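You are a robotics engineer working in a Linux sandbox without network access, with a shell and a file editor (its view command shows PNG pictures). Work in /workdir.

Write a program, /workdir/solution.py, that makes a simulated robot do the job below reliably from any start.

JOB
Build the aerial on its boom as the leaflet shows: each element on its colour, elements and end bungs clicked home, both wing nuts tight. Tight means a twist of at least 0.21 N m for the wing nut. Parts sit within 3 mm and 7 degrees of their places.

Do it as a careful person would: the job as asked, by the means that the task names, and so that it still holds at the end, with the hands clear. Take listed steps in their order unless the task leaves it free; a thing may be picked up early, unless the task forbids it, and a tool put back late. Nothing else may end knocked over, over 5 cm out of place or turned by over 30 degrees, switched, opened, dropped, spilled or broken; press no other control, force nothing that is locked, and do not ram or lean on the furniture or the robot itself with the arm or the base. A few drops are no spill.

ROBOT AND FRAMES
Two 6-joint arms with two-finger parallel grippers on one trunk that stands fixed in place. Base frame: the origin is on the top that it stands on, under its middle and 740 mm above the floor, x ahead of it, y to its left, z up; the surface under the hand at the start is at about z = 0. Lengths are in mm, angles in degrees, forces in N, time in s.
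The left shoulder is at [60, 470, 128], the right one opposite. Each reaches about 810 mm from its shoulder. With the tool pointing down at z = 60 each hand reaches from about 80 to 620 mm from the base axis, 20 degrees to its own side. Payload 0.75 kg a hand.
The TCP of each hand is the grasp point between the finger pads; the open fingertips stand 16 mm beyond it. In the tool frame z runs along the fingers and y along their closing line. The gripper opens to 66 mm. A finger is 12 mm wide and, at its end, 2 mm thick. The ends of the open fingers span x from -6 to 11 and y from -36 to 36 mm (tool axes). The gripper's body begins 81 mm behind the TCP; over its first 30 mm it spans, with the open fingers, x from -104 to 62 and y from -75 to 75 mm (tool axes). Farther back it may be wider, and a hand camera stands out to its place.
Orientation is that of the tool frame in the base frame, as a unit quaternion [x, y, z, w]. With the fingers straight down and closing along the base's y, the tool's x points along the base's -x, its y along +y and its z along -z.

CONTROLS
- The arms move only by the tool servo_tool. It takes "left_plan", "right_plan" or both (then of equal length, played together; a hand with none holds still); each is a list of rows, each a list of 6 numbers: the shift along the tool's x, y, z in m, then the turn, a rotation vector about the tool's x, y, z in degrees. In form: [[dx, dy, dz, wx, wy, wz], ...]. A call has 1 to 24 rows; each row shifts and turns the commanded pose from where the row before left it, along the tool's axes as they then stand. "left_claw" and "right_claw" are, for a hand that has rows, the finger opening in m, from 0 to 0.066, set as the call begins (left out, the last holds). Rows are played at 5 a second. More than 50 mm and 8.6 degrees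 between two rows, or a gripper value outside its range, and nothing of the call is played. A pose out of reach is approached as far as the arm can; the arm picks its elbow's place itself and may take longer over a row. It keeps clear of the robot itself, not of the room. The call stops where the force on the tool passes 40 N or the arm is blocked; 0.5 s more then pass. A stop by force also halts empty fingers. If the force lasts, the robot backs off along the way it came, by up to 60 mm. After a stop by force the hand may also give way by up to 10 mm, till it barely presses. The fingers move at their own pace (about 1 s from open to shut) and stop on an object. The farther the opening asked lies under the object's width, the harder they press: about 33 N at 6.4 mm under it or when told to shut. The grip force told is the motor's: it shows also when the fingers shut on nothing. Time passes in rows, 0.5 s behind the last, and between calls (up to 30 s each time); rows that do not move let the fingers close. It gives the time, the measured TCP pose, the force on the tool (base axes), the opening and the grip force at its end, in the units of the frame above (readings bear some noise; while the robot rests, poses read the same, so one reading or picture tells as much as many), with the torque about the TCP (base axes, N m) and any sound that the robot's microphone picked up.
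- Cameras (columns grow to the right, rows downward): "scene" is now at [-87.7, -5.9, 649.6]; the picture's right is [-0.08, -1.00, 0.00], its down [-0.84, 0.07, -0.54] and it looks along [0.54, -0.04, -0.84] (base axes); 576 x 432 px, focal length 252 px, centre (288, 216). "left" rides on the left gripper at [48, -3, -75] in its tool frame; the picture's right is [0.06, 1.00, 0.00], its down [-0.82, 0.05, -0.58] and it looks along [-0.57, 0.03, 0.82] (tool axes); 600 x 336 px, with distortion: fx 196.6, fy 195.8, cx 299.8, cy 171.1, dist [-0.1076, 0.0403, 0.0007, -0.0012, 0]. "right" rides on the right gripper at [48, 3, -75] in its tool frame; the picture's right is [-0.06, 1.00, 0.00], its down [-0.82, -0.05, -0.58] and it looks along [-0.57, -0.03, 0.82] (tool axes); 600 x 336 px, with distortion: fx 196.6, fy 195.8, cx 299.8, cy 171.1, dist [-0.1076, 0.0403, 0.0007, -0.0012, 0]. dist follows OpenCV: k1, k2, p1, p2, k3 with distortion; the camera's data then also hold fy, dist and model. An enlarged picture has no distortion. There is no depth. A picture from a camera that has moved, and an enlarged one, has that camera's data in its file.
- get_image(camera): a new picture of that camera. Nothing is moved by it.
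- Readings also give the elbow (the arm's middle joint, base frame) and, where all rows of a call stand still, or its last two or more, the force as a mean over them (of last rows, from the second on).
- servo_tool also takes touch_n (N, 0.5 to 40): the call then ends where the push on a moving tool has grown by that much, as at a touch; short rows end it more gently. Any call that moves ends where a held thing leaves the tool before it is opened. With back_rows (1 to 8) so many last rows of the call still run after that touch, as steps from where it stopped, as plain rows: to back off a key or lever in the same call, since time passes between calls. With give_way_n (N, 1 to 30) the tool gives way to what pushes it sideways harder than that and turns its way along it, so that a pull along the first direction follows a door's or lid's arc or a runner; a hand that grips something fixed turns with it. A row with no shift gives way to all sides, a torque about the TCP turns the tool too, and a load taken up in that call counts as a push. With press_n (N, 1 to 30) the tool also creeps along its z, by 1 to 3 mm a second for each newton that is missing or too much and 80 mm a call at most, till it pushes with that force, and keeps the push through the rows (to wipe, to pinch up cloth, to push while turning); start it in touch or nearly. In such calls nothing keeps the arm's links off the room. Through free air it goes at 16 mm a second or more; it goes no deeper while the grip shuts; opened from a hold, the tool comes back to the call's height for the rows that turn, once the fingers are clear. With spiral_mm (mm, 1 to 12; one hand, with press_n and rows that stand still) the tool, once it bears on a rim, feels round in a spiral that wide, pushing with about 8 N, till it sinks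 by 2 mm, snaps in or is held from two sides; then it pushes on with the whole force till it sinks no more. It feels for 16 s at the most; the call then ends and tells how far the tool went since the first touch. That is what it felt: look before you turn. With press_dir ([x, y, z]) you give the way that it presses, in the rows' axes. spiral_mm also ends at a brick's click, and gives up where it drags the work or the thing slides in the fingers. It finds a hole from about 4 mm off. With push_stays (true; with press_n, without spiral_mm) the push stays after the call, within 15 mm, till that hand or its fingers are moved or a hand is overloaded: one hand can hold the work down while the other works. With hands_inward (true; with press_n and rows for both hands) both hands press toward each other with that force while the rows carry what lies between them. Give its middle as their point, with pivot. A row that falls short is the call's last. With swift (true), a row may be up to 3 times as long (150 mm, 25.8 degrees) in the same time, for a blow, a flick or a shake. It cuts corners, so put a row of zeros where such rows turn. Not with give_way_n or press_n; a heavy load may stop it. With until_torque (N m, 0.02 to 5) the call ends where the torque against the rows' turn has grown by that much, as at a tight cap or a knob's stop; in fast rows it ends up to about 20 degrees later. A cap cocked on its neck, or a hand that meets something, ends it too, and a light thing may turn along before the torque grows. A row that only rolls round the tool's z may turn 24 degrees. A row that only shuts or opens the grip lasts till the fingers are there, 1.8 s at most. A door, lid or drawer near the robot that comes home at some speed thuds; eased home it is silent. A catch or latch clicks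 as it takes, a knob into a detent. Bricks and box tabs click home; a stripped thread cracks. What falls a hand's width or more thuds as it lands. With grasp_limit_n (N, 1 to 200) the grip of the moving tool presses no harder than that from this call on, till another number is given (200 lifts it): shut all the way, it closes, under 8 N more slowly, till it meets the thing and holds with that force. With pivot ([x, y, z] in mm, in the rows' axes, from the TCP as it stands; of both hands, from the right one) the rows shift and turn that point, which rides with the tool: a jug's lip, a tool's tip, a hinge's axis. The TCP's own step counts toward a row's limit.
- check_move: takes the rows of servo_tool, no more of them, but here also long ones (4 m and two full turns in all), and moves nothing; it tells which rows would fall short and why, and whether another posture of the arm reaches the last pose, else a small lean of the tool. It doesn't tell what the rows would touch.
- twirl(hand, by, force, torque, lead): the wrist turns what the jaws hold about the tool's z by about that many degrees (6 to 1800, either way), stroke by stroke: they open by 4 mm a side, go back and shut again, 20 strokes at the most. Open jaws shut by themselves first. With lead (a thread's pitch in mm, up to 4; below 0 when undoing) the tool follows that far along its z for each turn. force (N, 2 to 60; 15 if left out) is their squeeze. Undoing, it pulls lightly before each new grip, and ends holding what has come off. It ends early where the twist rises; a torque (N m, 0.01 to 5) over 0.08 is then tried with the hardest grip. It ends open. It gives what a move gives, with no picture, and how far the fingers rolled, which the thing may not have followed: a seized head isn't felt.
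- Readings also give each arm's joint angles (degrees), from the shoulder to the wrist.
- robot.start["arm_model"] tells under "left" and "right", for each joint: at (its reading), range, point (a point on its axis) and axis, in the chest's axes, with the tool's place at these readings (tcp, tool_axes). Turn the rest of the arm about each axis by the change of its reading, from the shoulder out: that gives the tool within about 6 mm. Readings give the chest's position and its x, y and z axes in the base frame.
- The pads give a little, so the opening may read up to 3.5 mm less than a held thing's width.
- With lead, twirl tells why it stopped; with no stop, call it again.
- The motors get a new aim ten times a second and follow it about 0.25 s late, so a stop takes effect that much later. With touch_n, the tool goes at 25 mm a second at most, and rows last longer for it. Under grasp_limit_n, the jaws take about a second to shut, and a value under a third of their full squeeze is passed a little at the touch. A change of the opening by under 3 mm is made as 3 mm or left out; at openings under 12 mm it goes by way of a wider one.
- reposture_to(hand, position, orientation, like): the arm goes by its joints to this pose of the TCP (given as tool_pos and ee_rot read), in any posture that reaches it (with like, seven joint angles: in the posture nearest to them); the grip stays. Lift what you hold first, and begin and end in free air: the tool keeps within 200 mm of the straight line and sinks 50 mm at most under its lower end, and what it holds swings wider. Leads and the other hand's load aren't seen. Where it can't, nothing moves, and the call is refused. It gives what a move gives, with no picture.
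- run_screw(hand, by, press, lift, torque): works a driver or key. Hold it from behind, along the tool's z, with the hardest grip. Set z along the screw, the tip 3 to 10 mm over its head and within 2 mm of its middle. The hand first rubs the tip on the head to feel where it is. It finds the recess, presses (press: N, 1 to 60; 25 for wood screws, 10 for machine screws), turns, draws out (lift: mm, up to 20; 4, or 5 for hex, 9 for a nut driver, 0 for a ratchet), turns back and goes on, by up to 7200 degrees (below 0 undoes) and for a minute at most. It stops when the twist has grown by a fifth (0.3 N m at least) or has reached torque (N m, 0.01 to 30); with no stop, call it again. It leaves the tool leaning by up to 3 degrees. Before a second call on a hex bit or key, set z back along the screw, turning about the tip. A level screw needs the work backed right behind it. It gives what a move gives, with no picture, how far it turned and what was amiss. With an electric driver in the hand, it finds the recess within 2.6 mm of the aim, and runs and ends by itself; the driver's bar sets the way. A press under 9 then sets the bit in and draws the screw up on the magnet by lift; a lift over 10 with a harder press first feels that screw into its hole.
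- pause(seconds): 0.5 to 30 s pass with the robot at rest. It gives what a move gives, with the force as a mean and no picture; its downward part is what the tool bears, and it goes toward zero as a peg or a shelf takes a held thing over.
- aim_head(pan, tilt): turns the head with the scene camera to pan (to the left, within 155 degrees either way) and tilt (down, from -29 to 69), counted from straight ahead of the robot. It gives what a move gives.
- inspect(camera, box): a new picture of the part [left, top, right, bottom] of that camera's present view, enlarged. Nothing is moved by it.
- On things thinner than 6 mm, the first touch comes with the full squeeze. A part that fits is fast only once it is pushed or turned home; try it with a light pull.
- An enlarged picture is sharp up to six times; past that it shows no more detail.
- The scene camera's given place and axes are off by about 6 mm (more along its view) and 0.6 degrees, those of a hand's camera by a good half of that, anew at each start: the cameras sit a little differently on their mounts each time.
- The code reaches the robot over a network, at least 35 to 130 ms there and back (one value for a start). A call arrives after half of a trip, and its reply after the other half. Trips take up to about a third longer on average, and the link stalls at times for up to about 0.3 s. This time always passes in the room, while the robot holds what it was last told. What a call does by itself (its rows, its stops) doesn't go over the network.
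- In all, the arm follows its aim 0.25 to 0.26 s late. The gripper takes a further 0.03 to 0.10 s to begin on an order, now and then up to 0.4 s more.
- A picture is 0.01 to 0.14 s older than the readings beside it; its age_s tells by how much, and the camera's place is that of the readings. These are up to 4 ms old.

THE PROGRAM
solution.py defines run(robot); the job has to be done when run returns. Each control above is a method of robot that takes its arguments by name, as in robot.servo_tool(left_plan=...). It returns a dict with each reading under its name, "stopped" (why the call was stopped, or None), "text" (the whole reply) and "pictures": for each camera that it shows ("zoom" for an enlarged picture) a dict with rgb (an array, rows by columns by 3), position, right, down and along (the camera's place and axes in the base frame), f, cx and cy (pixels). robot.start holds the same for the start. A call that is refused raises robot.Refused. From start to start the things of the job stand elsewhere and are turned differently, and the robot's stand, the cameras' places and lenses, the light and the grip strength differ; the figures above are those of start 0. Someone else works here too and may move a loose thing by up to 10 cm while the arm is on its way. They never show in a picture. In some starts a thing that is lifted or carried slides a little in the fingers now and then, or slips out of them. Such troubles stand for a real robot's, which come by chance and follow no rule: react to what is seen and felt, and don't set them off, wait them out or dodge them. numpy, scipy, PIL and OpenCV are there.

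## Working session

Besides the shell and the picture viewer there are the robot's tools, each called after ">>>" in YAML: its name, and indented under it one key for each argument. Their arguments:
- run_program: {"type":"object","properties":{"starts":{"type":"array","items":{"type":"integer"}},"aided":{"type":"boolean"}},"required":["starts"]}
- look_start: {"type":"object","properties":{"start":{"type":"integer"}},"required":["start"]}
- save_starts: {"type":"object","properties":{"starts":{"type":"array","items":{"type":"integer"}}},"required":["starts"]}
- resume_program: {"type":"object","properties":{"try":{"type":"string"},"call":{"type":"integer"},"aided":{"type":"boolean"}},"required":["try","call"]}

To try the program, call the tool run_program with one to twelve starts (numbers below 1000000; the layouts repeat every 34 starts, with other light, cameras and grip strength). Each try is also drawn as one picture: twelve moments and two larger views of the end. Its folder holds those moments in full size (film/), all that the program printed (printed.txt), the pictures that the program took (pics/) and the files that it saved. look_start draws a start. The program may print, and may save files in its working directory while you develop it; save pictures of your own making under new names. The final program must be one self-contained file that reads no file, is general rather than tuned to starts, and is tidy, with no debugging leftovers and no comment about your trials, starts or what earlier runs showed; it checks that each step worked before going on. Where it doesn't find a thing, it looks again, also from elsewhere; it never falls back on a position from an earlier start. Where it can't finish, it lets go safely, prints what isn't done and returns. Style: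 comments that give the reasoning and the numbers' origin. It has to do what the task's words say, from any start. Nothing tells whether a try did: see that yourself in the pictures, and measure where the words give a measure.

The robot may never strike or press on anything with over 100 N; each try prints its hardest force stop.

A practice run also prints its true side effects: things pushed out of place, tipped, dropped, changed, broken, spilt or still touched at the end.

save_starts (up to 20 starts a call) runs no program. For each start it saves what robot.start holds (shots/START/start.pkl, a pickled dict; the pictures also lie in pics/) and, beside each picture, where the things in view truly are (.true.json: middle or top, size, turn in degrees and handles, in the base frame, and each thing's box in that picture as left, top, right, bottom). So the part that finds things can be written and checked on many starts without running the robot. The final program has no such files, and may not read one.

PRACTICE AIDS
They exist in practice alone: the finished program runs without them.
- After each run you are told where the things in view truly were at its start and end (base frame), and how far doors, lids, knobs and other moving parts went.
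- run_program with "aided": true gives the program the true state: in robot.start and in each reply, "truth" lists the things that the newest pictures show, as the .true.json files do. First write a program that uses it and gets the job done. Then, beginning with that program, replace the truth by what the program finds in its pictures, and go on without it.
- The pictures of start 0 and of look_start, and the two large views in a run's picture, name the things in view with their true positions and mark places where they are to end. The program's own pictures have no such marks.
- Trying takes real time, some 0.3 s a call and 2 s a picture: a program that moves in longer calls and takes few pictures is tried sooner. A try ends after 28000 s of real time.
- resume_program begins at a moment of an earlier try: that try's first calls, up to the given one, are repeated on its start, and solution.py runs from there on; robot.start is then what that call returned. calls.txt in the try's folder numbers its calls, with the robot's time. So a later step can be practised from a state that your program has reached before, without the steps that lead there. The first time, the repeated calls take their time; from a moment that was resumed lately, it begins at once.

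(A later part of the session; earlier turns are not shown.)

```bash
cd /workdir && cat src/40_view.py src/50_arm.py
```

```text
# ---------------------------------------------------------------------------------------------
# Seeing: a shape's pose is found by laying its edges on the edges in a picture
# ---------------------------------------------------------------------------------------------

class View:
    """An enlarged picture (these have no distortion) with its camera."""

    def __init__(self, picture, blockers=()):
        self.rgb = np.asarray(picture["rgb"])
        self.size = np.array(self.rgb.shape[1::-1])
        self.focal = np.array([picture["f"], picture.get("fy", picture["f"])])
        self.centre = np.array([picture["cx"], picture["cy"]]) - 0.5    # in array indices
        axes = np.column_stack([picture[k] for k in ("right", "down", "along")])
        self.frame = shift(*picture["position"])
        self.frame[:3, :3] = Rotation.from_matrix(axes).as_matrix()
        self.blockers = list(blockers)          # (shape, pose, margin) of what may be in the way
        self.slopes, self.masks = {}, None      # worked out when first needed

    @property
    def eye(self):
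        return self.frame[:3, 3]

    def project(self, points):
        local = (np.asarray(points, float) - self.eye) @ self.frame[:3, :3]
        return self.centre + self.focal * local[..., :2] / np.maximum(local[..., 2:], 1e-3)

    def on_plane(self, pixels, height):
        flat = (np.asarray(pixels, float) - self.centre) / self.focal
        rays = np.concatenate([flat, np.ones_like(flat[..., :1])], -1) @ self.frame[:3, :3].T
        return self.eye + rays * (height - self.eye[2]) / np.minimum(rays[..., 2:], -1e-3)

    def scale(self, point):
        """Pixels to the mm at a point."""
        return self.focal[0] / max((point - self.eye) @ self.frame[:3, 2], 10.0)

    def shows(self, points, border=3):
        pixels = self.project(points)
        seen = ((pixels > border) & (pixels < self.size - 1 - border)).all(1)
        for shape, pose, margin in self.blockers:
            back = inv(pose)
            seen[seen] = ~shape.hides(carry(back, points[seen]), carry(back, self.eye), margin)
        return seen

    def slope(self, blur):
        """Gradients along the columns and rows: three of colour, and one of brownness.

        Those of colour are taken over the local brightness, so edges on black parts count too."""
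        if blur not in self.slopes:
            image = cv2.GaussianBlur(self.rgb.astype(np.float32), (0, 0), blur)
            grey = cv2.transform(image, np.full((1, 3), 1 / 3))
            level = cv2.GaussianBlur(grey, (0, 0), 3 * blur) + 25
            # Shadows change the grey level alone, so the two colour differences weigh more.
            mixed = cv2.transform(image, np.array([[.33, .33, .33], [1.2, -1.2, 0], [.7, .7, -1.4]]))
            layers = cv2.merge([mixed, (image[..., 0] - image[..., 2]) / (grey + 25)])
            gain = cv2.merge([1 / level] * 3 + [np.ones_like(level)])
            self.slopes[blur] = [cv2.Sobel(layers, cv2.CV_32F, *d, scale=blur / 8) * gain
                                 for d in ((1, 0), (0, 1))]
        return self.slopes[blur]


def framing(lens, camera, points, widest=1.0):
    """The box for the closest picture that takes in these points, five times enlarged at most."""
    local = carry(inv(camera), points)
    flat = local[:, :2] / np.maximum(local[:, 2:], 20)
    squares = np.minimum((flat ** 2).sum(1, keepdims=True), 2.0)
    k1, k2 = lens.get("dist", (0, 0))[:2]
    flat = flat * (1 + k1 * squares + k2 * squares ** 2)
    size = np.array(lens["rgb"].shape[1::-1])
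    pixels = np.clip(flat * lens["f"] + (lens["cx"], lens["cy"]), 0, size)
    half = size / 2 * np.clip((np.ptp(pixels, axis=0) / size).max(), 1 / 5, widest)
    centre = np.clip((pixels.min(0) + pixels.max(0)) / 2, half, size - half)
    return [int(round(edge)) for edge in np.r_[centre - half, centre + half]]


class Outline:
    """The points of a shape's edges that a view should show, with their normals in the picture."""

    def __init__(self, view, shape, pose, spacing=4.0, limit=600):
        eye = carry(inv(pose), view.eye)
        nearest = carry(pose, np.clip(eye, shape.low, shape.high))
        edge, share = shape.edge_points(eye, spacing * np.linalg.norm(nearest - view.eye)
                                        / view.focal[0])
        a, b = shape.corners[shape.ends[edge]].transpose(1, 0, 2)
        points = a + share[:, None] * (b - a)
        keep = np.flatnonzero(view.shows(carry(pose, points)))
        keep = keep[::len(keep) // (2 * limit) + 1]
        keep = keep[~shape.hides(points[keep], eye)]
        self.view, self.edge, self.share, self.points = view, edge[keep], share[keep], points[keep]
        self.glossy = shape.glossy[self.edge]
        self.pixels = view.project(carry(pose, self.points))
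        run = (b - a)[keep] / np.linalg.norm((b - a)[keep], axis=1)[:, None]
        tangent = view.project(carry(pose, self.points + 0.1 * run)) - self.pixels
        self.normals = tangent[:, ::-1] * [1, -1] / (np.linalg.norm(tangent, axis=1)[:, None] + 1e-9)

    def __len__(self):
        return len(self.points)

    def contrast(self, pixels, blur):
        """How strong an edge runs the way of each point's own, at a row of pixels for each point.

        Also how far to trust it: a rod's highlights look like edges, but its true outline is
        told from them by the change from brown to grey."""
        u, v = (np.ascontiguousarray(pixels[..., k], np.float32) for k in (0, 1))
        du, dv = (cv2.remap(g, u, v, cv2.INTER_LINEAR) for g in self.view.slope(blur))
        nu, nv = (self.normals[:, k, None, None].astype(np.float32) for k in (0, 1))
        across, along = du * nu + dv * nv, du * nv - dv * nu
        across, along, brown = (np.sqrt(np.einsum("ijk,ijk->ij", g, g))
                                for g in (across[..., :3], along[..., :3], across[..., 3:]))
        trust = np.where(self.glossy[:, None], 0.15 + 0.85 * edge_weight(1.5 * brown), 1.0)
        return np.maximum(across - 1.5 * along, 0), trust

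    def edges_near(self, reach, blur):
        """For each point the four strongest edges on its normal: their offsets and weights."""
        steps = np.arange(-reach - 1, reach + 2)
        line = self.pixels[:, None] + steps[:, None] * self.normals[:, None]
        profile, trust = self.contrast(line, blur)
        left, middle, right = profile[:, :-2], profile[:, 1:-1], profile[:, 2:]
        peaks = np.where((middle >= left) & (middle > right), middle, 0)
        offsets = steps[1:-1] + 0.5 * (left - right) / np.minimum(left - 2 * middle + right, -1e-6)
        weights = edge_weight(peaks) * trust[:, 1:-1]
        best = np.argsort(-weights, 1)[:, :4]
        return (np.take_along_axis(offsets, best, 1).clip(-reach, reach),
                np.take_along_axis(weights, best, 1))


def edge_weight(contrast):
    """0 for the grain of a picture (under 0.01), near 1 for any real border (over 0.06)."""
    return contrast ** 2 / (contrast ** 2 + 0.03 ** 2)


# `support` is the share of the shape's visible edges that the pictures bear out; `weight` is what
# the pictures alone tell of the pose of its middle, as an inverse covariance.
Fit = collections.namedtuple("Fit", "pose support weight")


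def refine(views, shape, pose, prior, spread, reaches=(10, 5, 3)):
    """Least squares on the edges, held to `prior` by `spread`: six deviations or a covariance."""
    pivot = shift(*shape.middle)
    stiffness = np.linalg.inv(spread if np.ndim(spread) == 2 else np.diag(np.square(spread)))
    support = 0.0
    for reach in reaches:
        lines = [o for o in (Outline(v, shape, pose) for v in views) if len(o)]
        if sum(map(len, lines)) < 12:
            return Fit(pose, 0.0, np.zeros((6, 6)))
        found = [o.edges_near(reach, 1.0 if reach < 8 else 1.5) for o in lines]
        for width in np.geomspace(reach / 2, max(reach / 5, 0.7), 5):
            middle = pose @ pivot
            normal, pull = stiffness.copy(), stiffness @ gap(middle, prior @ pivot)
            votes = []
            for o, (offsets, weights) in zip(lines, found):
                points = carry(pose, o.points)
                moved = ((o.view.project(points) - o.pixels) * o.normals).sum(1)
                misses = offsets - moved[:, None]
                fits = weights * np.exp(-0.5 * (misses / width) ** 2)
                pick = np.arange(len(o)), fits.argmax(1)
                local = (points - o.view.eye) @ o.view.frame[:3, :3]
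                sideways = o.normals * o.view.focal / local[:, 2:]
                inward = -(sideways * local[:, :2]).sum(1) / local[:, 2]
                by_shift = np.column_stack([sideways, inward]) @ o.view.frame[:3, :3].T
                rates = np.hstack([by_shift, np.radians(np.cross(points - middle[:3, 3], by_shift))])
                # Neighbouring points err together: about ten of them count as one measurement.
                weighed = rates.T * fits[pick] / (10 * width ** 2)
                normal += weighed @ rates
                pull += weighed @ misses[pick]
                votes.append((weights * np.exp(-0.5 * (misses / 1.2) ** 2)).max(1))
            pose = nudge(middle, np.linalg.solve(normal, pull)) @ inv(pivot)
            support = np.concatenate(votes).mean()
    return Fit(pose, support, normal - stiffness)


def slide(view, shape, pose, reach, count=1):
    """Moves a pose across the view, by up to `reach` mm, to where its edges fit best.

    Gives up to `count` such places as (score, pose): parallel edges make for near ties."""
    outline = Outline(view, shape, pose, limit=150)
    if len(outline) < 8:
        return [(0.0, pose)]
    scale = view.scale(carry(pose, shape.middle))
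    stride = max(2.0, reach * scale / 22)
    line = np.arange(-np.ceil(reach * scale / stride), np.ceil(reach * scale / stride) + 1) * stride
    steps = np.stack(np.meshgrid(line, line), -1).reshape(-1, 2)
    blur = 1.5 if stride < 3 else 2.5 if stride < 6 else 4.0
    contrast, trust = outline.contrast(outline.pixels[:, None] + steps, blur)
    score = (edge_weight(contrast / 2) * trust).mean(0).astype(np.float32)
    peaks = np.flatnonzero(score >= cv2.dilate(score.reshape(len(line), -1), np.ones((7, 7))).ravel())
    return [(score[k], shift(*view.frame[:3, :2] @ steps[k] / scale) @ pose)
            for k in peaks[np.argsort(-score[peaks])][:count]]


def locate(views, shape, guesses, reach, spread, keep=4):
    """The best fit from any of the guessed poses, each up to `reach` mm off.

    `spread` gives the deviations that are left after sliding, or is a function of the pose."""
    slid = [found for guess in guesses for found in slide(views[0], shape, guess, reach, 3)]
    reaches = (16, 8, 4, 3) if views[0].scale(guesses[0][:3, 3]) > 3 else (7, 5, 3, 2)
    return max((refine(views, shape, pose, pose, spread(pose) if callable(spread) else spread, reaches)
                for _, pose in sorted(slid, key=lambda found: -found[0])[:keep]),
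               key=lambda fit: fit.support)



# ---------------------------------------------------------------------------------------------
# An arm: its kinematics, its camera, and moves that allow for the friction in its joints
# ---------------------------------------------------------------------------------------------

# Links from robot.start["arm_model"]; the upper arm is cranked by 59.55 mm at the elbow.
UPPER_ARM, FOREARM, WRIST_TO_TCP = np.array([59.55, 0, 300]), 300.0, 199.7
# Its joint ranges, less a few degrees for corrections. The elbow stays 10 degrees from straight
# and the wrist's pitch 15 degrees from its singularity.
JOINT_LOW = np.array([-170, -99, 21, -170, 15, -171])
JOINT_HIGH = np.array([170, 66, 170, 170, 121, 171])
# A joint trails its aim by about this much before it moves, in degrees. It is set a little under
# what was measured: too little only costs another step, too much would make the joint hunt.
DEAD_BAND = np.array([0.1, 0.7, 0.25, 0.1, 0.13, 0.12])
# N m for each degree that a joint is held back from its aim, from pressing on the table.
STIFFNESS = np.radians([150, 270, 320, 40, 120, 10])
STILL = [0.0] * 6


def forward(joints):
    """The tool's pose in the shoulder's frame."""
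    return (turn(z=joints[0]) @ turn(y=joints[1]) @ shift(*UPPER_ARM) @ turn(y=joints[2])
            @ shift(z=FOREARM) @ turn(z=joints[3]) @ turn(y=joints[4]) @ turn(z=joints[5])
            @ shift(z=WRIST_TO_TCP))


def backward(poses):
    """Joint angles, elbow up, for one such pose or an array of them; NaN out of reach."""
    x, y, z = np.moveaxis(poses[..., :3, 3] - WRIST_TO_TCP * poses[..., :3, 2], -1, 0)
    upper, crank = np.linalg.norm(UPPER_ARM), np.arctan2(UPPER_ARM[0], UPPER_ARM[2])
    cosine = (x * x + y * y + z * z - upper ** 2 - FOREARM ** 2) / (2 * upper * FOREARM)
    bend = np.arccos(np.where(abs(cosine) < 1, cosine, np.nan))
    swing = np.arctan2(y, x)
    lean = (np.arctan2(np.hypot(x, y), z)
            - np.arctan2(FOREARM * np.sin(bend), upper + FOREARM * np.cos(bend)))
    # The tool's axes as the forearm sees them give the wrist's three angles.
    ahead, left, up = np.moveaxis(poses[..., :3, :3], -2, 0)
    c, s, cp, sp = (f(a)[..., None] for a in (swing, lean + bend) for f in (np.cos, np.sin))
    ahead, left = c * ahead + s * left, c * left - s * ahead
    ahead, up = cp * ahead - sp * up, sp * ahead + cp * up
    return np.degrees(np.stack([swing, lean - crank, bend + crank,
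                                np.arctan2(left[..., 2], ahead[..., 2]),
                                np.arccos(np.clip(up[..., 2], -1, 1)),
                                np.arctan2(up[..., 1], -up[..., 0])], -1))


def leeway(joints):
    """Degrees left to the nearest joint limit; negative for a pose that can't be taken."""
    return np.nan_to_num(np.minimum(joints - JOINT_LOW, JOINT_HIGH - joints).min(-1), nan=-99.0)


def row_between(start, end):
    step = gap(np.eye(4), inv(start) @ end)
    return [float(v) for v in np.r_[step[:3] / 1000, step[3:]]]


class Trouble(Exception):
    """A step did not go as planned."""


class Arm:
    """`pose` is where the tool truly is: the readings, corrected by 18 calibrated `errors`
    (the joints' zeros, the shoulder's frame and the tool's frame)."""

    def __init__(self, robot, side):
        self.robot, self.side = robot, side
        self.sign = 1 if side == "left" else -1
        self.shoulder = shift(60, 470 * self.sign, 128.1)
        self.errors = np.zeros(18)
        self.held = None                            # the part in the fingers
        self.grip = None                            # its pose in the tool's frame
        self.width = 0.0                            # and the opening at which it was taken
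        self.aim = None                             # the joints' aims, while the arm pushes
        # The camera's place is reported for its nominal mount. Unlike the tool's position it
        # carries no bias, which is how that bias is found.
        self.bias = np.zeros(3)
        self.note(robot.start)
        self.lens = robot.start["pictures"][side]
        camera = View(self.lens).frame
        self.nominal = inv(self.read) @ camera
        self.nominal[:3, 3] = 48.0, -2.9 * self.sign, -74.7
        self.bias = (self.read @ self.nominal - camera)[:3, 3]
        self.mount = self.nominal
        self.note(robot.start)

    def note(self, reply):
        self.reply = reply
        self.read = shift(*reply[self.side + "_tool_pos"] - self.bias)
        self.read[:3, :3] = Rotation.from_quat(reply[self.side + "_ee_rot"]).as_matrix()
        self.joints = backward(inv(self.shoulder) @ self.read)
        self.opening = reply[self.side + "_gripper_width"]
        self.force = np.array(reply.get(self.side + "_mean force", reply[self.side + "_wrist_force"]))
        return reply

    def pose_at(self, joints, errors=None):
        errors = self.errors if errors is None else errors
        return (nudge(self.shoulder, errors[6:12]) @ forward(joints + errors[:6])
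                @ nudge(np.eye(4), errors[12:]))

    def joints_for(self, poses):
        return backward(inv(nudge(self.shoulder, self.errors[6:12])) @ poses
                        @ inv(nudge(np.eye(4), self.errors[12:]))) - self.errors[:6]

    @property
    def pose(self):
        return self.pose_at(self.joints)

    def play(self, rows, opening=None, **options):
        """Plays any number of rows; gives why it was stopped, or None."""
        if opening is not None:
            options[self.side + "_claw"] = float(np.clip(opening, 0, 66)) / 1000
        for k in range(0, len(rows), 24):
            options[self.side + "_plan"] = rows[k:k + 24]
            if self.note(self.robot.servo_tool(**options))["stopped"]:
                return self.reply["stopped"]
        return None

    def follow(self, path, **options):
        """Runs through joint angles, each aim set ahead of its joint by the dead band.

        The last row takes that lead away again, or the arm would creep on while it rests."""
        joints, lead, aims = self.joints, np.zeros(6), [self.joints]
        for onward in path:
            lead = np.clip(lead + (onward - joints) / 0.15, -1, 1)
            joints = onward
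            aims.append(joints + lead * DEAD_BAND)
        poses = [forward(aim) for aim in aims + [aims[-1], aims[-1], joints]]
        return self.play([row_between(a, b) for a, b in zip(poses, poses[1:])], **options)

    def line(self, start, goal, stride=24.0):
        """Joint angles along a straight line. With the leads a row stays under the 50 mm and
        8.6 degrees that are allowed."""
        step, (distance, angle) = gap(start, goal), apart(start, goal)
        count = int(max(distance / stride, angle / 5)) + 1
        return [self.joints_for(nudge(start, step * (k + 1) / count)) for k in range(count)]

    @staticmethod
    def sweep(start, goal):
        """Joint angles that change evenly, which keeps the wrist within its range."""
        fine = [forward(joints) for joints in np.linspace(start, goal, 13)]
        steps = np.array([apart(a, b) for a, b in zip(fine, fine[1:])])
        return list(np.linspace(start, goal, int(12 * (steps / (26, 5.5)).max()) + 2)[1:])

    def run_path(self, path, **options):
        if leeway(np.array(path)).min() < -4:
            raise Trouble("out of reach")
        stopped = self.follow(path, **options)
        if stopped:
            raise Trouble(stopped)

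    def move(self, goal, stride=24.0, **options):
        self.run_path(self.line(self.pose, goal, stride), **options)

    def settle(self, goal, across=0.6, height=1.2):
        """Each correction scatters by about 0.7 mm, so it is repeated till one lands close.

        Against something solid the corrections would only add up to a push. Friction alone
        shows as up to 8 N."""
        for attempt in range(10):
            miss, slack = gap(self.pose, goal), 1 + attempt / 10
            if np.linalg.norm(self.force) > 13:
                self.move(nudge(self.pose, -miss), 8.0)
                if np.linalg.norm(miss[:3]) > 4:
                    raise Trouble("something is in the way of the %s hand" % self.side)
                return
            if (np.hypot(*miss[:2]) < across * slack and abs(miss[2]) < height * slack
                    and np.linalg.norm(miss[3:]) < across * slack + 0.2):
                return
            self.move(goal, 8.0)

    def aim_for(self, goal, force, torque=(0, 0, 0)):
        """The joints' aims that push toward `goal` with a force at the fingertips: each lies as
        far ahead as its joint gives under its share. An aim that is merely moved on along the
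        push would slew the soft arm sideways by half of that way."""
        joints = self.joints_for(goal)
        tips = self.pose_at(joints) @ shift(*FINGERTIPS)
        rates = np.array([gap(tips, self.pose_at(joints + 0.01 * step) @ shift(*FINGERTIPS))
                          for step in np.eye(6)]) / 0.01
        give = (np.degrees(rates[:, :3] / 1000) @ force + rates[:, 3:] @ torque) / STIFFNESS
        return joints + give + np.clip(give, -DEAD_BAND, DEAD_BAND)

    def push(self, goal, force):
        return strain({self: self.aim_for(goal, force)})

    def open_to(self, opening, **options):
        self.play([STILL] * 7, opening, **options)      # the fingers need up to 1.4 s

    def picture(self, box):
        """An enlarged picture, with its camera put where it truly is."""
        view = View(self.robot.inspect(camera=self.side, box=box)["pictures"]["zoom"])
        view.joints = backward(inv(self.shoulder) @ view.frame @ inv(self.nominal))
        view.tool = self.pose_at(view.joints)
        view.frame = view.tool @ self.mount
        return view

    def picture_of(self, points):
        return self.picture(framing(self.lens, self.pose @ self.mount, points, 3 / 4))

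    def calibrate_mount(self):
        """The fingers show where the camera sits: it may be 8 mm off, mostly along its view."""
        steps = []
        for opening in (40, 66):
            self.open_to(opening)
            view, fingers = self.picture([150, 84, 450, 252]), Shape(finger_solids(self.opening))
            view.frame = self.nominal
            guesses = [slide(view, fingers, shift(*depth * view.frame[:3, 2]), 8)[0][1]
                       for depth in (-5, 0, 5)]
            fit = max((refine([view], fingers, guess, np.eye(4), (4, 4, 4, .3, .3, .3),
                              (16, 8, 4, 3)) for guess in guesses), key=lambda fit: fit.support)
            steps.append(gap(np.eye(4), fit.pose))
        self.mount = inv(nudge(np.eye(4), np.mean(steps, 0))) @ self.nominal


def strain(aims):
    """Moves the aims of one or both arms, in step, while they push. Gives the reply."""
    spans = {arm: (arm.joints if arm.aim is None else arm.aim, aim) for arm, aim in aims.items()}
    count = 1 + int(max(max(np.array(apart(forward(start), forward(aim))) / (4, 2))
                        for start, aim in spans.values()))
    plans = {}
    for arm, span in spans.items():
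        poses = [forward(joints) for joints in np.linspace(*span, min(count, 21) + 1)]
        plans[arm.side + "_plan"] = [row_between(*pair) for pair in zip(poses, poses[1:])] + [STILL] * 3
    reply = next(iter(aims)).robot.servo_tool(**plans)
    for arm, aim in aims.items():
        arm.note(reply)
        arm.aim = None if reply["stopped"] else aim     # a stop puts the aim where the arm is
    return reply


def ease(*arms):
    """Ends a push. An arm springs back a little as it is relieved, so its aim follows twice."""
    for _ in range(2):
        if any(arm.aim is not None for arm in arms):
            strain({arm: arm.joints for arm in arms})
    for arm in arms:
        arm.aim = None
```

```bash
cd /workdir && cat src/60_plan.py src/65_survey.py
```

```text
# ---------------------------------------------------------------------------------------------
# Planning: keeping clear of things, and the chain of holds that brings a part to its place
# ---------------------------------------------------------------------------------------------

LOOK_BACK = 45.0        # a part is looked at from this far back along the fingers
PLAY = 14.0             # the fingers open this much wider than what they take

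# The robot's own feet and the post of its head, from the scene picture.
ROBOT_FEET = Shape([(rod((0, 0, 0), (0, 0, 30), 55), "black"),
                    (rod((0, 0, 0), (-60, 0, 400), 40), "black")]
                   + [(solid, "black") for y in (470, -470) for solid in (
                       rod((60, y, 0), (60, y, 22), 112), rod((60, y, 0), (60, y, 170), 85),
                       box((-150, 60), (y - 60, y + 60), (0, 80)))])
FEET_CLOUD = ROBOT_FEET.cloud(8.0)


def headroom(tool, opening):
    """How far a hand has to be raised from this pose to stay 1 mm above the table."""
    return max(0.0, 1.0 - carry(tool, hand_shape(round(opening)).corners)[:, 2].min())


class Obstacles:
    """The surfaces of some things and of the robot's feet, from a height up, as points."""

    def __init__(self, things, above=-99.0):
        clouds = [carry(thing.pose, thing.kind.cloud) for thing in things if thing.pose is not None]
        points = np.vstack(clouds + [FEET_CLOUD])
        points = points[points[:, 2] > above]
        self.points, self.tree = points[np.argsort(points[:, 1])], cKDTree(points)

    def room(self, shape, pose, enough):
        """How far a shape is from the nearest of them, as far as `enough`."""
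        corners = carry(pose, shape.corners)
        low, high = corners.min(0) - enough, corners.max(0) + enough
        near = self.points[slice(*np.searchsorted(self.points[:, 1], (low[1], high[1])))]
        near = carry(inv(pose), near[((near > low) & (near < high)).all(1)])
        near = near[((near > shape.low - enough) & (near < shape.high + enough)).all(1)]
        return shape.distance(near).min(initial=enough)

    def clear(self, shape, pose, margin, floor=0.0):
        """Whether a shape keeps `margin` from all of them, and stays over the height `floor`."""
        return (carry(pose, shape.corners)[:, 2].min() >= floor
                and self.room(shape, pose, margin + 0.1) >= margin)

    def arm_clear(self, arm, tool, opening, margin, floor=0.0, strict=True):
        """The same for a hand and its forearm, which is taken as 45 mm in radius."""
        joints = arm.joints_for(tool)
        if strict and leeway(joints) < 0:
            return False
        if not self.clear(hand_shape(round(opening)), tool, margin, floor):
            return False
        elbow = carry(arm.shoulder @ turn(z=joints[0]) @ turn(y=joints[1]), UPPER_ARM)
        wrist = carry(tool, (0, 0, -WRIST_TO_TCP))
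        return self.tree.query(np.linspace(wrist, elbow, 8)[:6])[0].min() > 45 + margin

    def can_take(self, arm, tool, hold, margin):
        """Whether the open hand can come in along its fingers to this pose."""
        return all(self.arm_clear(arm, tool @ shift(z=-back), hold.width + PLAY, margin, -3.0)
                   for back in (0, 15, 30, LOOK_BACK))

    def ways_out(self, part, lifting=True):
        """The ways to lift a part, the shortest first: straight up, or first sideways from under
        the boom. Without `lifting` they end on the table, 30 mm clear of everything."""
        def room(motion):
            return self.room(part.shape, motion @ part.pose, 31)

        def step(x=0.0, y=0.0, z=0.0, yaw=0.0):
            return np.array([x, y, z, 0, 0, yaw])

        # Raised by 8 mm, a rod that lay on the cradle's rail is midway between it and the boom.
        low = max((8, 4), key=lambda z: min(room(shift(z=z)), 3)) if lifting else 2
        margin = min(2, room(shift(z=low)) - 0.5)
        asides = [step(*carry(turn(z=angle), reach * X)[:2], low, yaw) for reach in range(0, 181, 20)
                  for angle in range(0, 360 if reach else 1, 20) for yaw in (0, 30, -30, 60, -60)]
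        for aside in sorted(asides, key=lambda step: np.linalg.norm(step * (1, 1, 0, 0, 0, 3))):
            moved = aside[:2].any() or aside[5]
            rise = motions(part, aside, aside + step(z=60 - low)) if lifting else []
            if (all(room(motion) >= (5 if moved else margin) for motion in rise)
                    and (lifting or room(motions(part, aside, aside)[0]) > 30)):
                slide = motions(part, step(z=low), aside)
                if all(room(motion) >= margin for motion in slide):
                    yield [shift(z=low)] + slide + rise

    def way_out(self, arm, tool, opening, ways):
        """The first of these ways on which the arm is clear too, or None."""
        return next((way for way in ways if all(self.arm_clear(arm, motion @ tool, opening, 1, -9)
                                                for motion in way[::-1])), None)


def motions(part, start, end):
    """The motions, 8 mm or 4 degrees apart, between two steps of a part about its middle."""
    middle = shift(*part.middle)
    count = int(max(np.linalg.norm((end - start)[:3]) / 8, abs(end - start)[5] / 4)) + 1
    return [nudge(middle, step) @ inv(middle) for step in np.linspace(start, end, count + 1)[1:]]


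Move = collections.namedtuple("Move", "arm hold taken put")


class Route:
    """Finds the next move of a part: the arm, the hold, the part's pose as that hold sees it,
    and where on the table to put it down again (None if it can be mounted straight away).

    For a part that is put aside, `later` also has what will be in the way when its turn comes."""

    def __init__(self, arms, part, obstacles, margin, later=None):
        self.part, self.obstacles, self.margin, self.later = part, obstacles, margin, later
        self.grips = list(itertools.product(arms, part.kind.holds))
        self.known, self.ways = {}, itertools.islice(obstacles.ways_out(part), 40)

    def lay_out(self, goal):
        """Places to put the part down, well inside the table's edges, the handiest first."""
        self.around = self.later or self.obstacles
        grid = np.array(list(itertools.product(range(110, 501, 30), range(-500, 401, 30), [10.0])))
        room = self.around.tree.query(grid)[0]
        cost = (np.linalg.norm(grid - self.part.middle, axis=1)
                + 0.5 * np.linalg.norm(grid - goal[:3, 3], axis=1) - 4 * np.minimum(room, 90))
        turned = np.array([turn(z=yaw) @ rest for yaw in range(0, 360, 30)
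                           for rest in self.part.kind.rests[:2]])
        spots = [shift(*grid[k, :2]) for k in np.argsort(cost) if room[k] > 35]
        self.places = (np.array(spots)[:, None] @ turned).reshape(-1, 4, 4)

    def reach(self, number):
        """For each place, and each way round of the part, whether this grip is handy there."""
        if number not in self.known:
            arm, hold = self.grips[number]
            tools = self.places[:, None] @ (np.array(self.part.kind.alike) @ hold.tool)
            handy = tools[..., 2, 2] < -0.6
            handy[handy] = leeway(arm.joints_for(tools[handy])) > 10
            self.known[number] = handy
        return self.known[number]

    def pose_for(self, number, k):
        """The part's pose at place k as this grip sees it; None if something is in the way."""
        arm, hold = self.grips[number]
        for way in np.flatnonzero(self.reach(number)[k]):
            pose = self.places[k] @ self.part.kind.alike[way]
            if self.around.can_take(arm, pose @ hold.tool, hold, self.margin + 4):
                return pose
            self.reach(number)[k, way] = False
        return None

    def meeting(self, number, onward):
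        """Where this grip can put the part down for one of the grips `onward` to take it."""
        shape = self.part.shape
        # A tall part has to leave room for what is carried past it, too.
        margin = 45 if shape.high[2] > 40 and self.later else 15
        either = np.any([self.reach(other).any(1) for other in onward], 0)
        for k in np.flatnonzero(self.reach(number).any(1) & either)[:600]:
            if all(self.around.clear(shape, raised(self.places[k], z), margin, -1)
                   for z in (0, 20, 40)):
                pose = self.pose_for(number, k)
                if pose is not None and any(self.pose_for(o, k) is not None for o in onward):
                    return pose
        return None

    def takings(self):
        """The grips that can take the part where it lies, the least strained first."""
        found = []
        for (number, (arm, hold)), way in itertools.product(enumerate(self.grips),
                                                           self.part.kind.alike):
            tool = self.part.pose @ way @ hold.tool
            lift = headroom(tool, hold.width + PLAY)
            if (tool[2, 2] < -0.6 and lift < 2.5
                    and self.obstacles.can_take(arm, raised(tool, lift), hold, self.margin)):
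                ease = min(leeway(arm.joints_for(tool)), 25) - 100 * (hold.use == "free") - 20 * lift
                found.append((-ease, number, self.part.pose @ way))
        return [taking[1:] for taking in sorted(found, key=lambda taking: taking[0])]

    def liftable(self, number, pose):
        arm, hold = self.grips[number]
        self.ways, ways = itertools.tee(self.ways)
        return self.obstacles.way_out(arm, pose @ hold.tool, hold.width, ways) is not None

    def next_move(self, goal, can_mount):
        """Searches back from the grips that can mount the part, one putting-down at a time."""
        takings = self.takings()
        drags = [taking for taking in takings if self.grips[taking[0]][1].use == "drag"]
        takings = [taking for taking in takings if self.grips[taking[0]][1].use != "drag"]
        onward = [number for number, (arm, hold) in enumerate(self.grips)
                  if hold.use == "mount" and can_mount(arm, inv(hold.tool))]
        for number, pose in takings:
            if number in onward and not self.later and self.liftable(number, pose):
                return Move(*self.grips[number], pose, None)
        self.lay_out(goal)
        reached = set(onward)
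        while takings and onward:
            for number, pose in takings:
                put = self.meeting(number, onward)
                if put is not None and self.liftable(number, pose):
                    return Move(*self.grips[number], pose, put)
            onward = [number for number, (_, hold) in enumerate(self.grips)
                      if hold.use in ("mount", "move") and number not in reached
                      and self.meeting(number, onward) is not None]
            reached.update(onward)
        for number, pose in drags if reached and not takings and self.margin < 3 else ():
            arm, hold = self.grips[number]
            way = self.obstacles.way_out(arm, pose @ hold.tool, hold.width,
                                         self.obstacles.ways_out(self.part, lifting=False))
            if way is not None:
                return Move(arm, hold, pose, way[-1] @ pose)
        return None

    def place_for_held(self, arm):
        """Where the part can be put down as it is held now."""
        onward = [number for number, (_, hold) in enumerate(self.grips)
                  if hold.use in ("mount", "move")]
        self.grips.append((arm, Hold(inv(arm.grip), arm.width, "move")))
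        self.lay_out(self.part.pose)
        return self.meeting(len(self.grips) - 1, onward)


# ---------------------------------------------------------------------------------------------
# Searching: patches of colour tell where a part may be, its edges whether and how it lies there
# ---------------------------------------------------------------------------------------------

# log(red / green) and log(blue / green), less those of the table. Taken so, they stay within
# 0.1 whatever the light and the camera, except that glare takes them up to 40% toward grey.
HUES = {"table": (0, 0), "grey": (-0.15, 0.17), "yellow": (0.03, -0.85), "orange": (0.39, -0.47),
        "red": (0.87, 0.08), "green": (-0.8, -0.34), "blue": (-0.52, 0.73)}
HUE_OF = {"brass": "yellow", "steel": "grey", "white": "grey", "black": "grey"}
# What the arms can reach of the table, in patches that each make a picture of 1 mm a pixel.
PATCHES = [box(xs, ys, (0, 20)) for xs in ((-40, 310), (270, 700))
           for ys in ((-740, -300), (-340, 120), (80, 540))]
TABLE_GRID = np.array(list(itertools.product(range(0, 701, 10), range(-620, 461, 10), [0.0])))


def paint_masks(view):
    """For each paint, which pixels have it."""
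    logs = np.log(cv2.GaussianBlur(view.rgb.astype(np.float32), (0, 0), 1) + 8)
    tones = np.dstack([logs[..., 0] - logs[..., 1], logs[..., 2] - logs[..., 1], logs.mean(2)])
    columns, rows = view.project(TABLE_GRID[view.shows(TABLE_GRID)]).astype(int).T
    tones -= np.median(tones[rows, columns], 0)
    hues = np.array(list(HUES.values()), np.float32)
    paled = np.vstack([hues[:2], 0.7 * hues[2:] + 0.3 * hues[1]])
    nearest = np.argmin([((tones[..., :2] - hue) ** 2).sum(2) for hue in (*hues, *paled)], 0)
    masks = {hue: nearest % len(hues) == k for k, hue in enumerate(HUES)}
    masks.update({paint: masks[hue] for paint, hue in HUE_OF.items()})
    masks.update(white=masks["grey"] & (tones[..., 2] > 0.1),
                 black=masks["grey"] & (tones[..., 2] < -0.4))
    return {paint: mask.astype(np.float32) for paint, mask in masks.items()}


def patches_of(views, paint, height=10.0):
    """Places where a paint fills most of a square of 11 mm amid the table, the fullest first."""
    found = []
    for view in views:
        view.masks = view.masks or paint_masks(view)
        side = max(3, round(11 * view.scale(view.on_plane(view.size / 2, height))))
        full = cv2.GaussianBlur(cv2.blur(view.masks[paint], (side, side)), (0, 0), side / 3)
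        amid = cv2.blur(view.masks["table"], (7 * side, 7 * side)) > 0.25
        peak = full >= cv2.dilate(full, np.ones((2 * side, 2 * side)))
        rows, columns = np.nonzero(peak & amid & (full > 0.35))
        points = view.on_plane(np.column_stack([columns, rows]), height)
        shown = view.shows(points, border=side)
        found += zip(full[rows, columns][shown], points[shown])
    kept = []
    for _, point in sorted(found, key=lambda patch: -patch[0]):
        within = any(((point > patch.min(0)) & (point < patch.max(0)))[:2].all() for patch in PATCHES)
        if within and all(np.linalg.norm(point - other) > 14 for other in kept):
            kept.append(point)
    return kept


def painted_share(views, part, pose):
    """How much of the part's main solid, were it at this pose, has the hue it should have.

    None if less than half of it would be in sight."""
    points, paint, samples = carry(pose, part.kind.core), part.shape.paints[0], []
    for view in views:
        view.masks = view.masks or paint_masks(view)
        columns, rows = view.project(points[view.shows(points)]).astype(int).T
        samples.append(view.masks[HUE_OF.get(paint, paint)][rows, columns])
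    samples = max(samples, key=len)
    return samples.mean() if len(samples) > len(points) / 2 else None


def recognise(view, part, point, reach=5):
    """Tries a part in every way it can rest, with its main solid where a patch was seen."""
    kind, guesses = part.kind, []
    step = np.clip(np.degrees(7 / kind.shape.radius), 4, 15)      # 7 mm at its ends
    for rest in kind.rests:
        span = 360 / (len(kind.alike) if abs(rest[2, 2]) > 0.9 else 1)
        for yaw in np.arange(0, span, step):
            pose = turn(z=yaw) @ rest
            body = carry(pose, kind.core.mean(0))
            at = view.on_plane(view.project(point), body[2])
            guesses.append(shift(*at - body) @ pose)
    reach += 0.4 * np.ptp(kind.core, axis=0).max()
    fit = locate([view], part.shape, guesses, reach, kind.resting_spread, keep=8)
    # With its turn known, a second look sorts out the near ties between parallel edges.
    again = locate([view], part.shape, [laid_flat(fit.pose, kind)], 14, kind.resting_spread)
    return max(fit, again, key=lambda fit: fit.support)


def laid_flat(pose, kind=None):
    """The nearest pose that rests on the table."""
    rests = [np.eye(4)] if kind is None else [r @ way for r in kind.rests for way in kind.alike]
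    rest = max(rests, key=lambda rest: rest[2, :3] @ pose[2, :3])
    about = pose[:3, :3] @ rest[:3, :3].T
    flat = turn(z=np.degrees(np.arctan2(about[1, 0] - about[0, 1], about[0, 0] + about[1, 1]))) @ rest
    middle = np.zeros(3) if kind is None else kind.shape.middle
    return shift(*(carry(pose, middle) - carry(flat, middle))[:2]) @ flat


class Head:
    """The scene camera. `error` is how it sits on its mount, which the boom shows."""

    def __init__(self, robot):
        self.robot, self.error, self.lens = robot, np.eye(4), None

    def aim(self, pan, tilt):
        self.robot.aim_head(pan=pan, tilt=tilt)
        self.lens = self.robot.get_image(camera="scene")["pictures"]["scene"]

    def picture_of(self, points):
        box = framing(self.lens, View(self.lens).frame @ self.error, points)
        view = View(self.robot.inspect(camera="scene", box=box)["pictures"]["zoom"])
        view.frame = view.frame @ self.error
        view.blockers = [(ROBOT_FEET, np.eye(4), 0.0)]
        return view


def find_boom(head, views, stand):
    """The pose of the boom in its cradle, found by the row of its bands."""
    colours = ("red", "yellow", "green", "blue")
    rows = []
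    for points in itertools.product(*(patches_of(views, c, 41.0)[:5] for c in colours)):
        run = points[-1] - points[0]
        pose = shift(*points[0][:2]) @ turn(z=np.degrees(np.arctan2(run[1], run[0])))
        pose = pose @ shift(-BANDS["red"])
        misses = carry(pose, [(BANDS[c], 0, 41) for c in colours]) - points
        rows.append((np.linalg.norm(misses, axis=1).max(), pose))
    miss, pose = min(rows, key=lambda row: row[0], default=(np.inf, None))
    if miss > 15:
        return None
    view = head.picture_of(carry(pose, box(540, 120, (0, 90))))
    # The boom lies anywhere on the table; the camera is off by 6 mm and 0.6 degrees.
    lever = leverage(carry(pose, stand.middle) - view.eye)
    spread = (lever @ np.diag(np.square((6, 6, 8, .6, .6, .6))) @ lever.T
              + np.diag(np.square((10, 10, 0, 0, 0, 3))))
    guesses = [pose @ shift(70) @ turn(z=yaw) @ shift(-70) for yaw in np.arange(-4, 4.1, 1)]
    fit = locate([view], stand, guesses, 10, spread)
    debug_view(view, [(stand, fit.pose)], 'stand %.2f' % fit.support); print('stand', fit.support, gap(laid_flat(fit.pose), fit.pose)) #DBG
    if fit.support < 0.35:
        return None
    correction = inv(view.frame) @ laid_flat(fit.pose) @ inv(fit.pose) @ view.frame
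    head.error = head.error @ correction
    for other in views:
        other.frame = other.frame @ correction
    return laid_flat(fit.pose)


def find_leaflet(head, leaflet):
    """The leaflet is where its front would be white all along its foot, with table round that."""
    view = head.picture_of(box((380, 760), (-450, 350), (0, 280)))
    masks = paint_masks(view)
    poses = np.array([shift(x, y) @ turn(z=yaw) for x in range(440, 761, 10)
                      for y in range(-400, 301, 14) for yaw in range(-30, 31, 3)])
    score = 0
    for paint, inset in (("white", 12), ("table", -12)):
        rim = [(y, inset) for y in range(-195, 196, 30)]
        rim += [(s * (210 - inset), z) for s in SIDES for z in range(15, 76, 15)]
        rim = np.array([(96 * (z / 265 - 1), y, z, 1) for y, z in rim])
        pixels = view.project((poses[:, :3] @ rim.T).transpose(0, 2, 1))
        columns, rows = np.clip(pixels, 0, view.size - 1).astype(int).T
        score = score + cv2.GaussianBlur(masks[paint], (0, 0), 3)[rows, columns].mean(0) / 2
    pose = poses[np.argmax(score)]
    fit = refine([view], leaflet.shape, pose, pose, (8, 8, 1, .2, .2, 2), (12, 6, 3))
    debug_view(view, [(leaflet.shape, fit.pose)], 'leaflet %.2f' % fit.support); print('leaflet', round(score.max(), 2), round(fit.support, 2), fit.pose[:2, 3], gap(pose, fit.pose)) #DBG
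    return laid_flat(fit.pose) if score.max() > 0.7 else None


def search(camera, views, wanted, others):
    """Looks for the `wanted` parts among the patches that `others` don't account for."""
    known = [(thing.shape, thing.pose) for thing in others if thing.pose is not None]
    found = []

    def accounted_for(point):
        return any(shape.hides(carry(inv(pose), [point]), carry(inv(pose), views[0].eye), 4.0)[0]
                   for shape, pose in known)

    def on_table(point, radius):
        """Whether there is table all round; the clutter beyond its edge has shapes of any kind."""
        round_it = ring(point * (1, 1, 0), UP, radius, 32)
        round_it = round_it[[not accounted_for(other) for other in round_it]]
        view = max(views, key=lambda view: view.shows(round_it).sum())
        columns, rows = view.project(round_it[view.shows(round_it)]).astype(int).T
        return view.masks["table"][rows, columns].sum() >= 0.6 * len(rows)

    # A bit of a large part can look like a small one, and a bung like a wing nut.
    for part in sorted(wanted, key=lambda part: ("nut" in part.name, -part.shape.radius)):
        best, best_score = None, 0.36       # true fits score over 0.45, chance ones under 0.3
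        for point in patches_of(views, part.shape.paints[0]):
            if accounted_for(point) or part.shape.radius < 40 and not on_table(point, 36):
                continue
            size = 2 * min(part.shape.radius + 15, 110)
            view = camera.picture_of(point + box(size, size, (-10, part.shape.high[2])))
            view.blockers += [(shape, pose, 1.5) for shape, pose in known]
            fit = recognise(view, part, point)
            score = fit.support * (painted_share([view], part, fit.pose) or 0)
            debug_view(view, [(part.shape, fit.pose)], '%s %.2f %.2f' % (part.name, fit.support, score)); print('  search', part.name, point[:2].round(), round(fit.support, 2), round(score, 2)) #DBG
            if score > best_score:
                best, best_score = fit.pose, score
            if score > 0.55:
                break
        if best is not None:
            part.pose = laid_flat(best, part.kind)
            seen = views[0].on_plane(views[0].project(carry(best, part.shape.middle)), part.middle[2])
            part.pose = shift(*seen - part.middle) @ part.pose
            known.append((part.shape, best))
            found.append(part)
    return found
```

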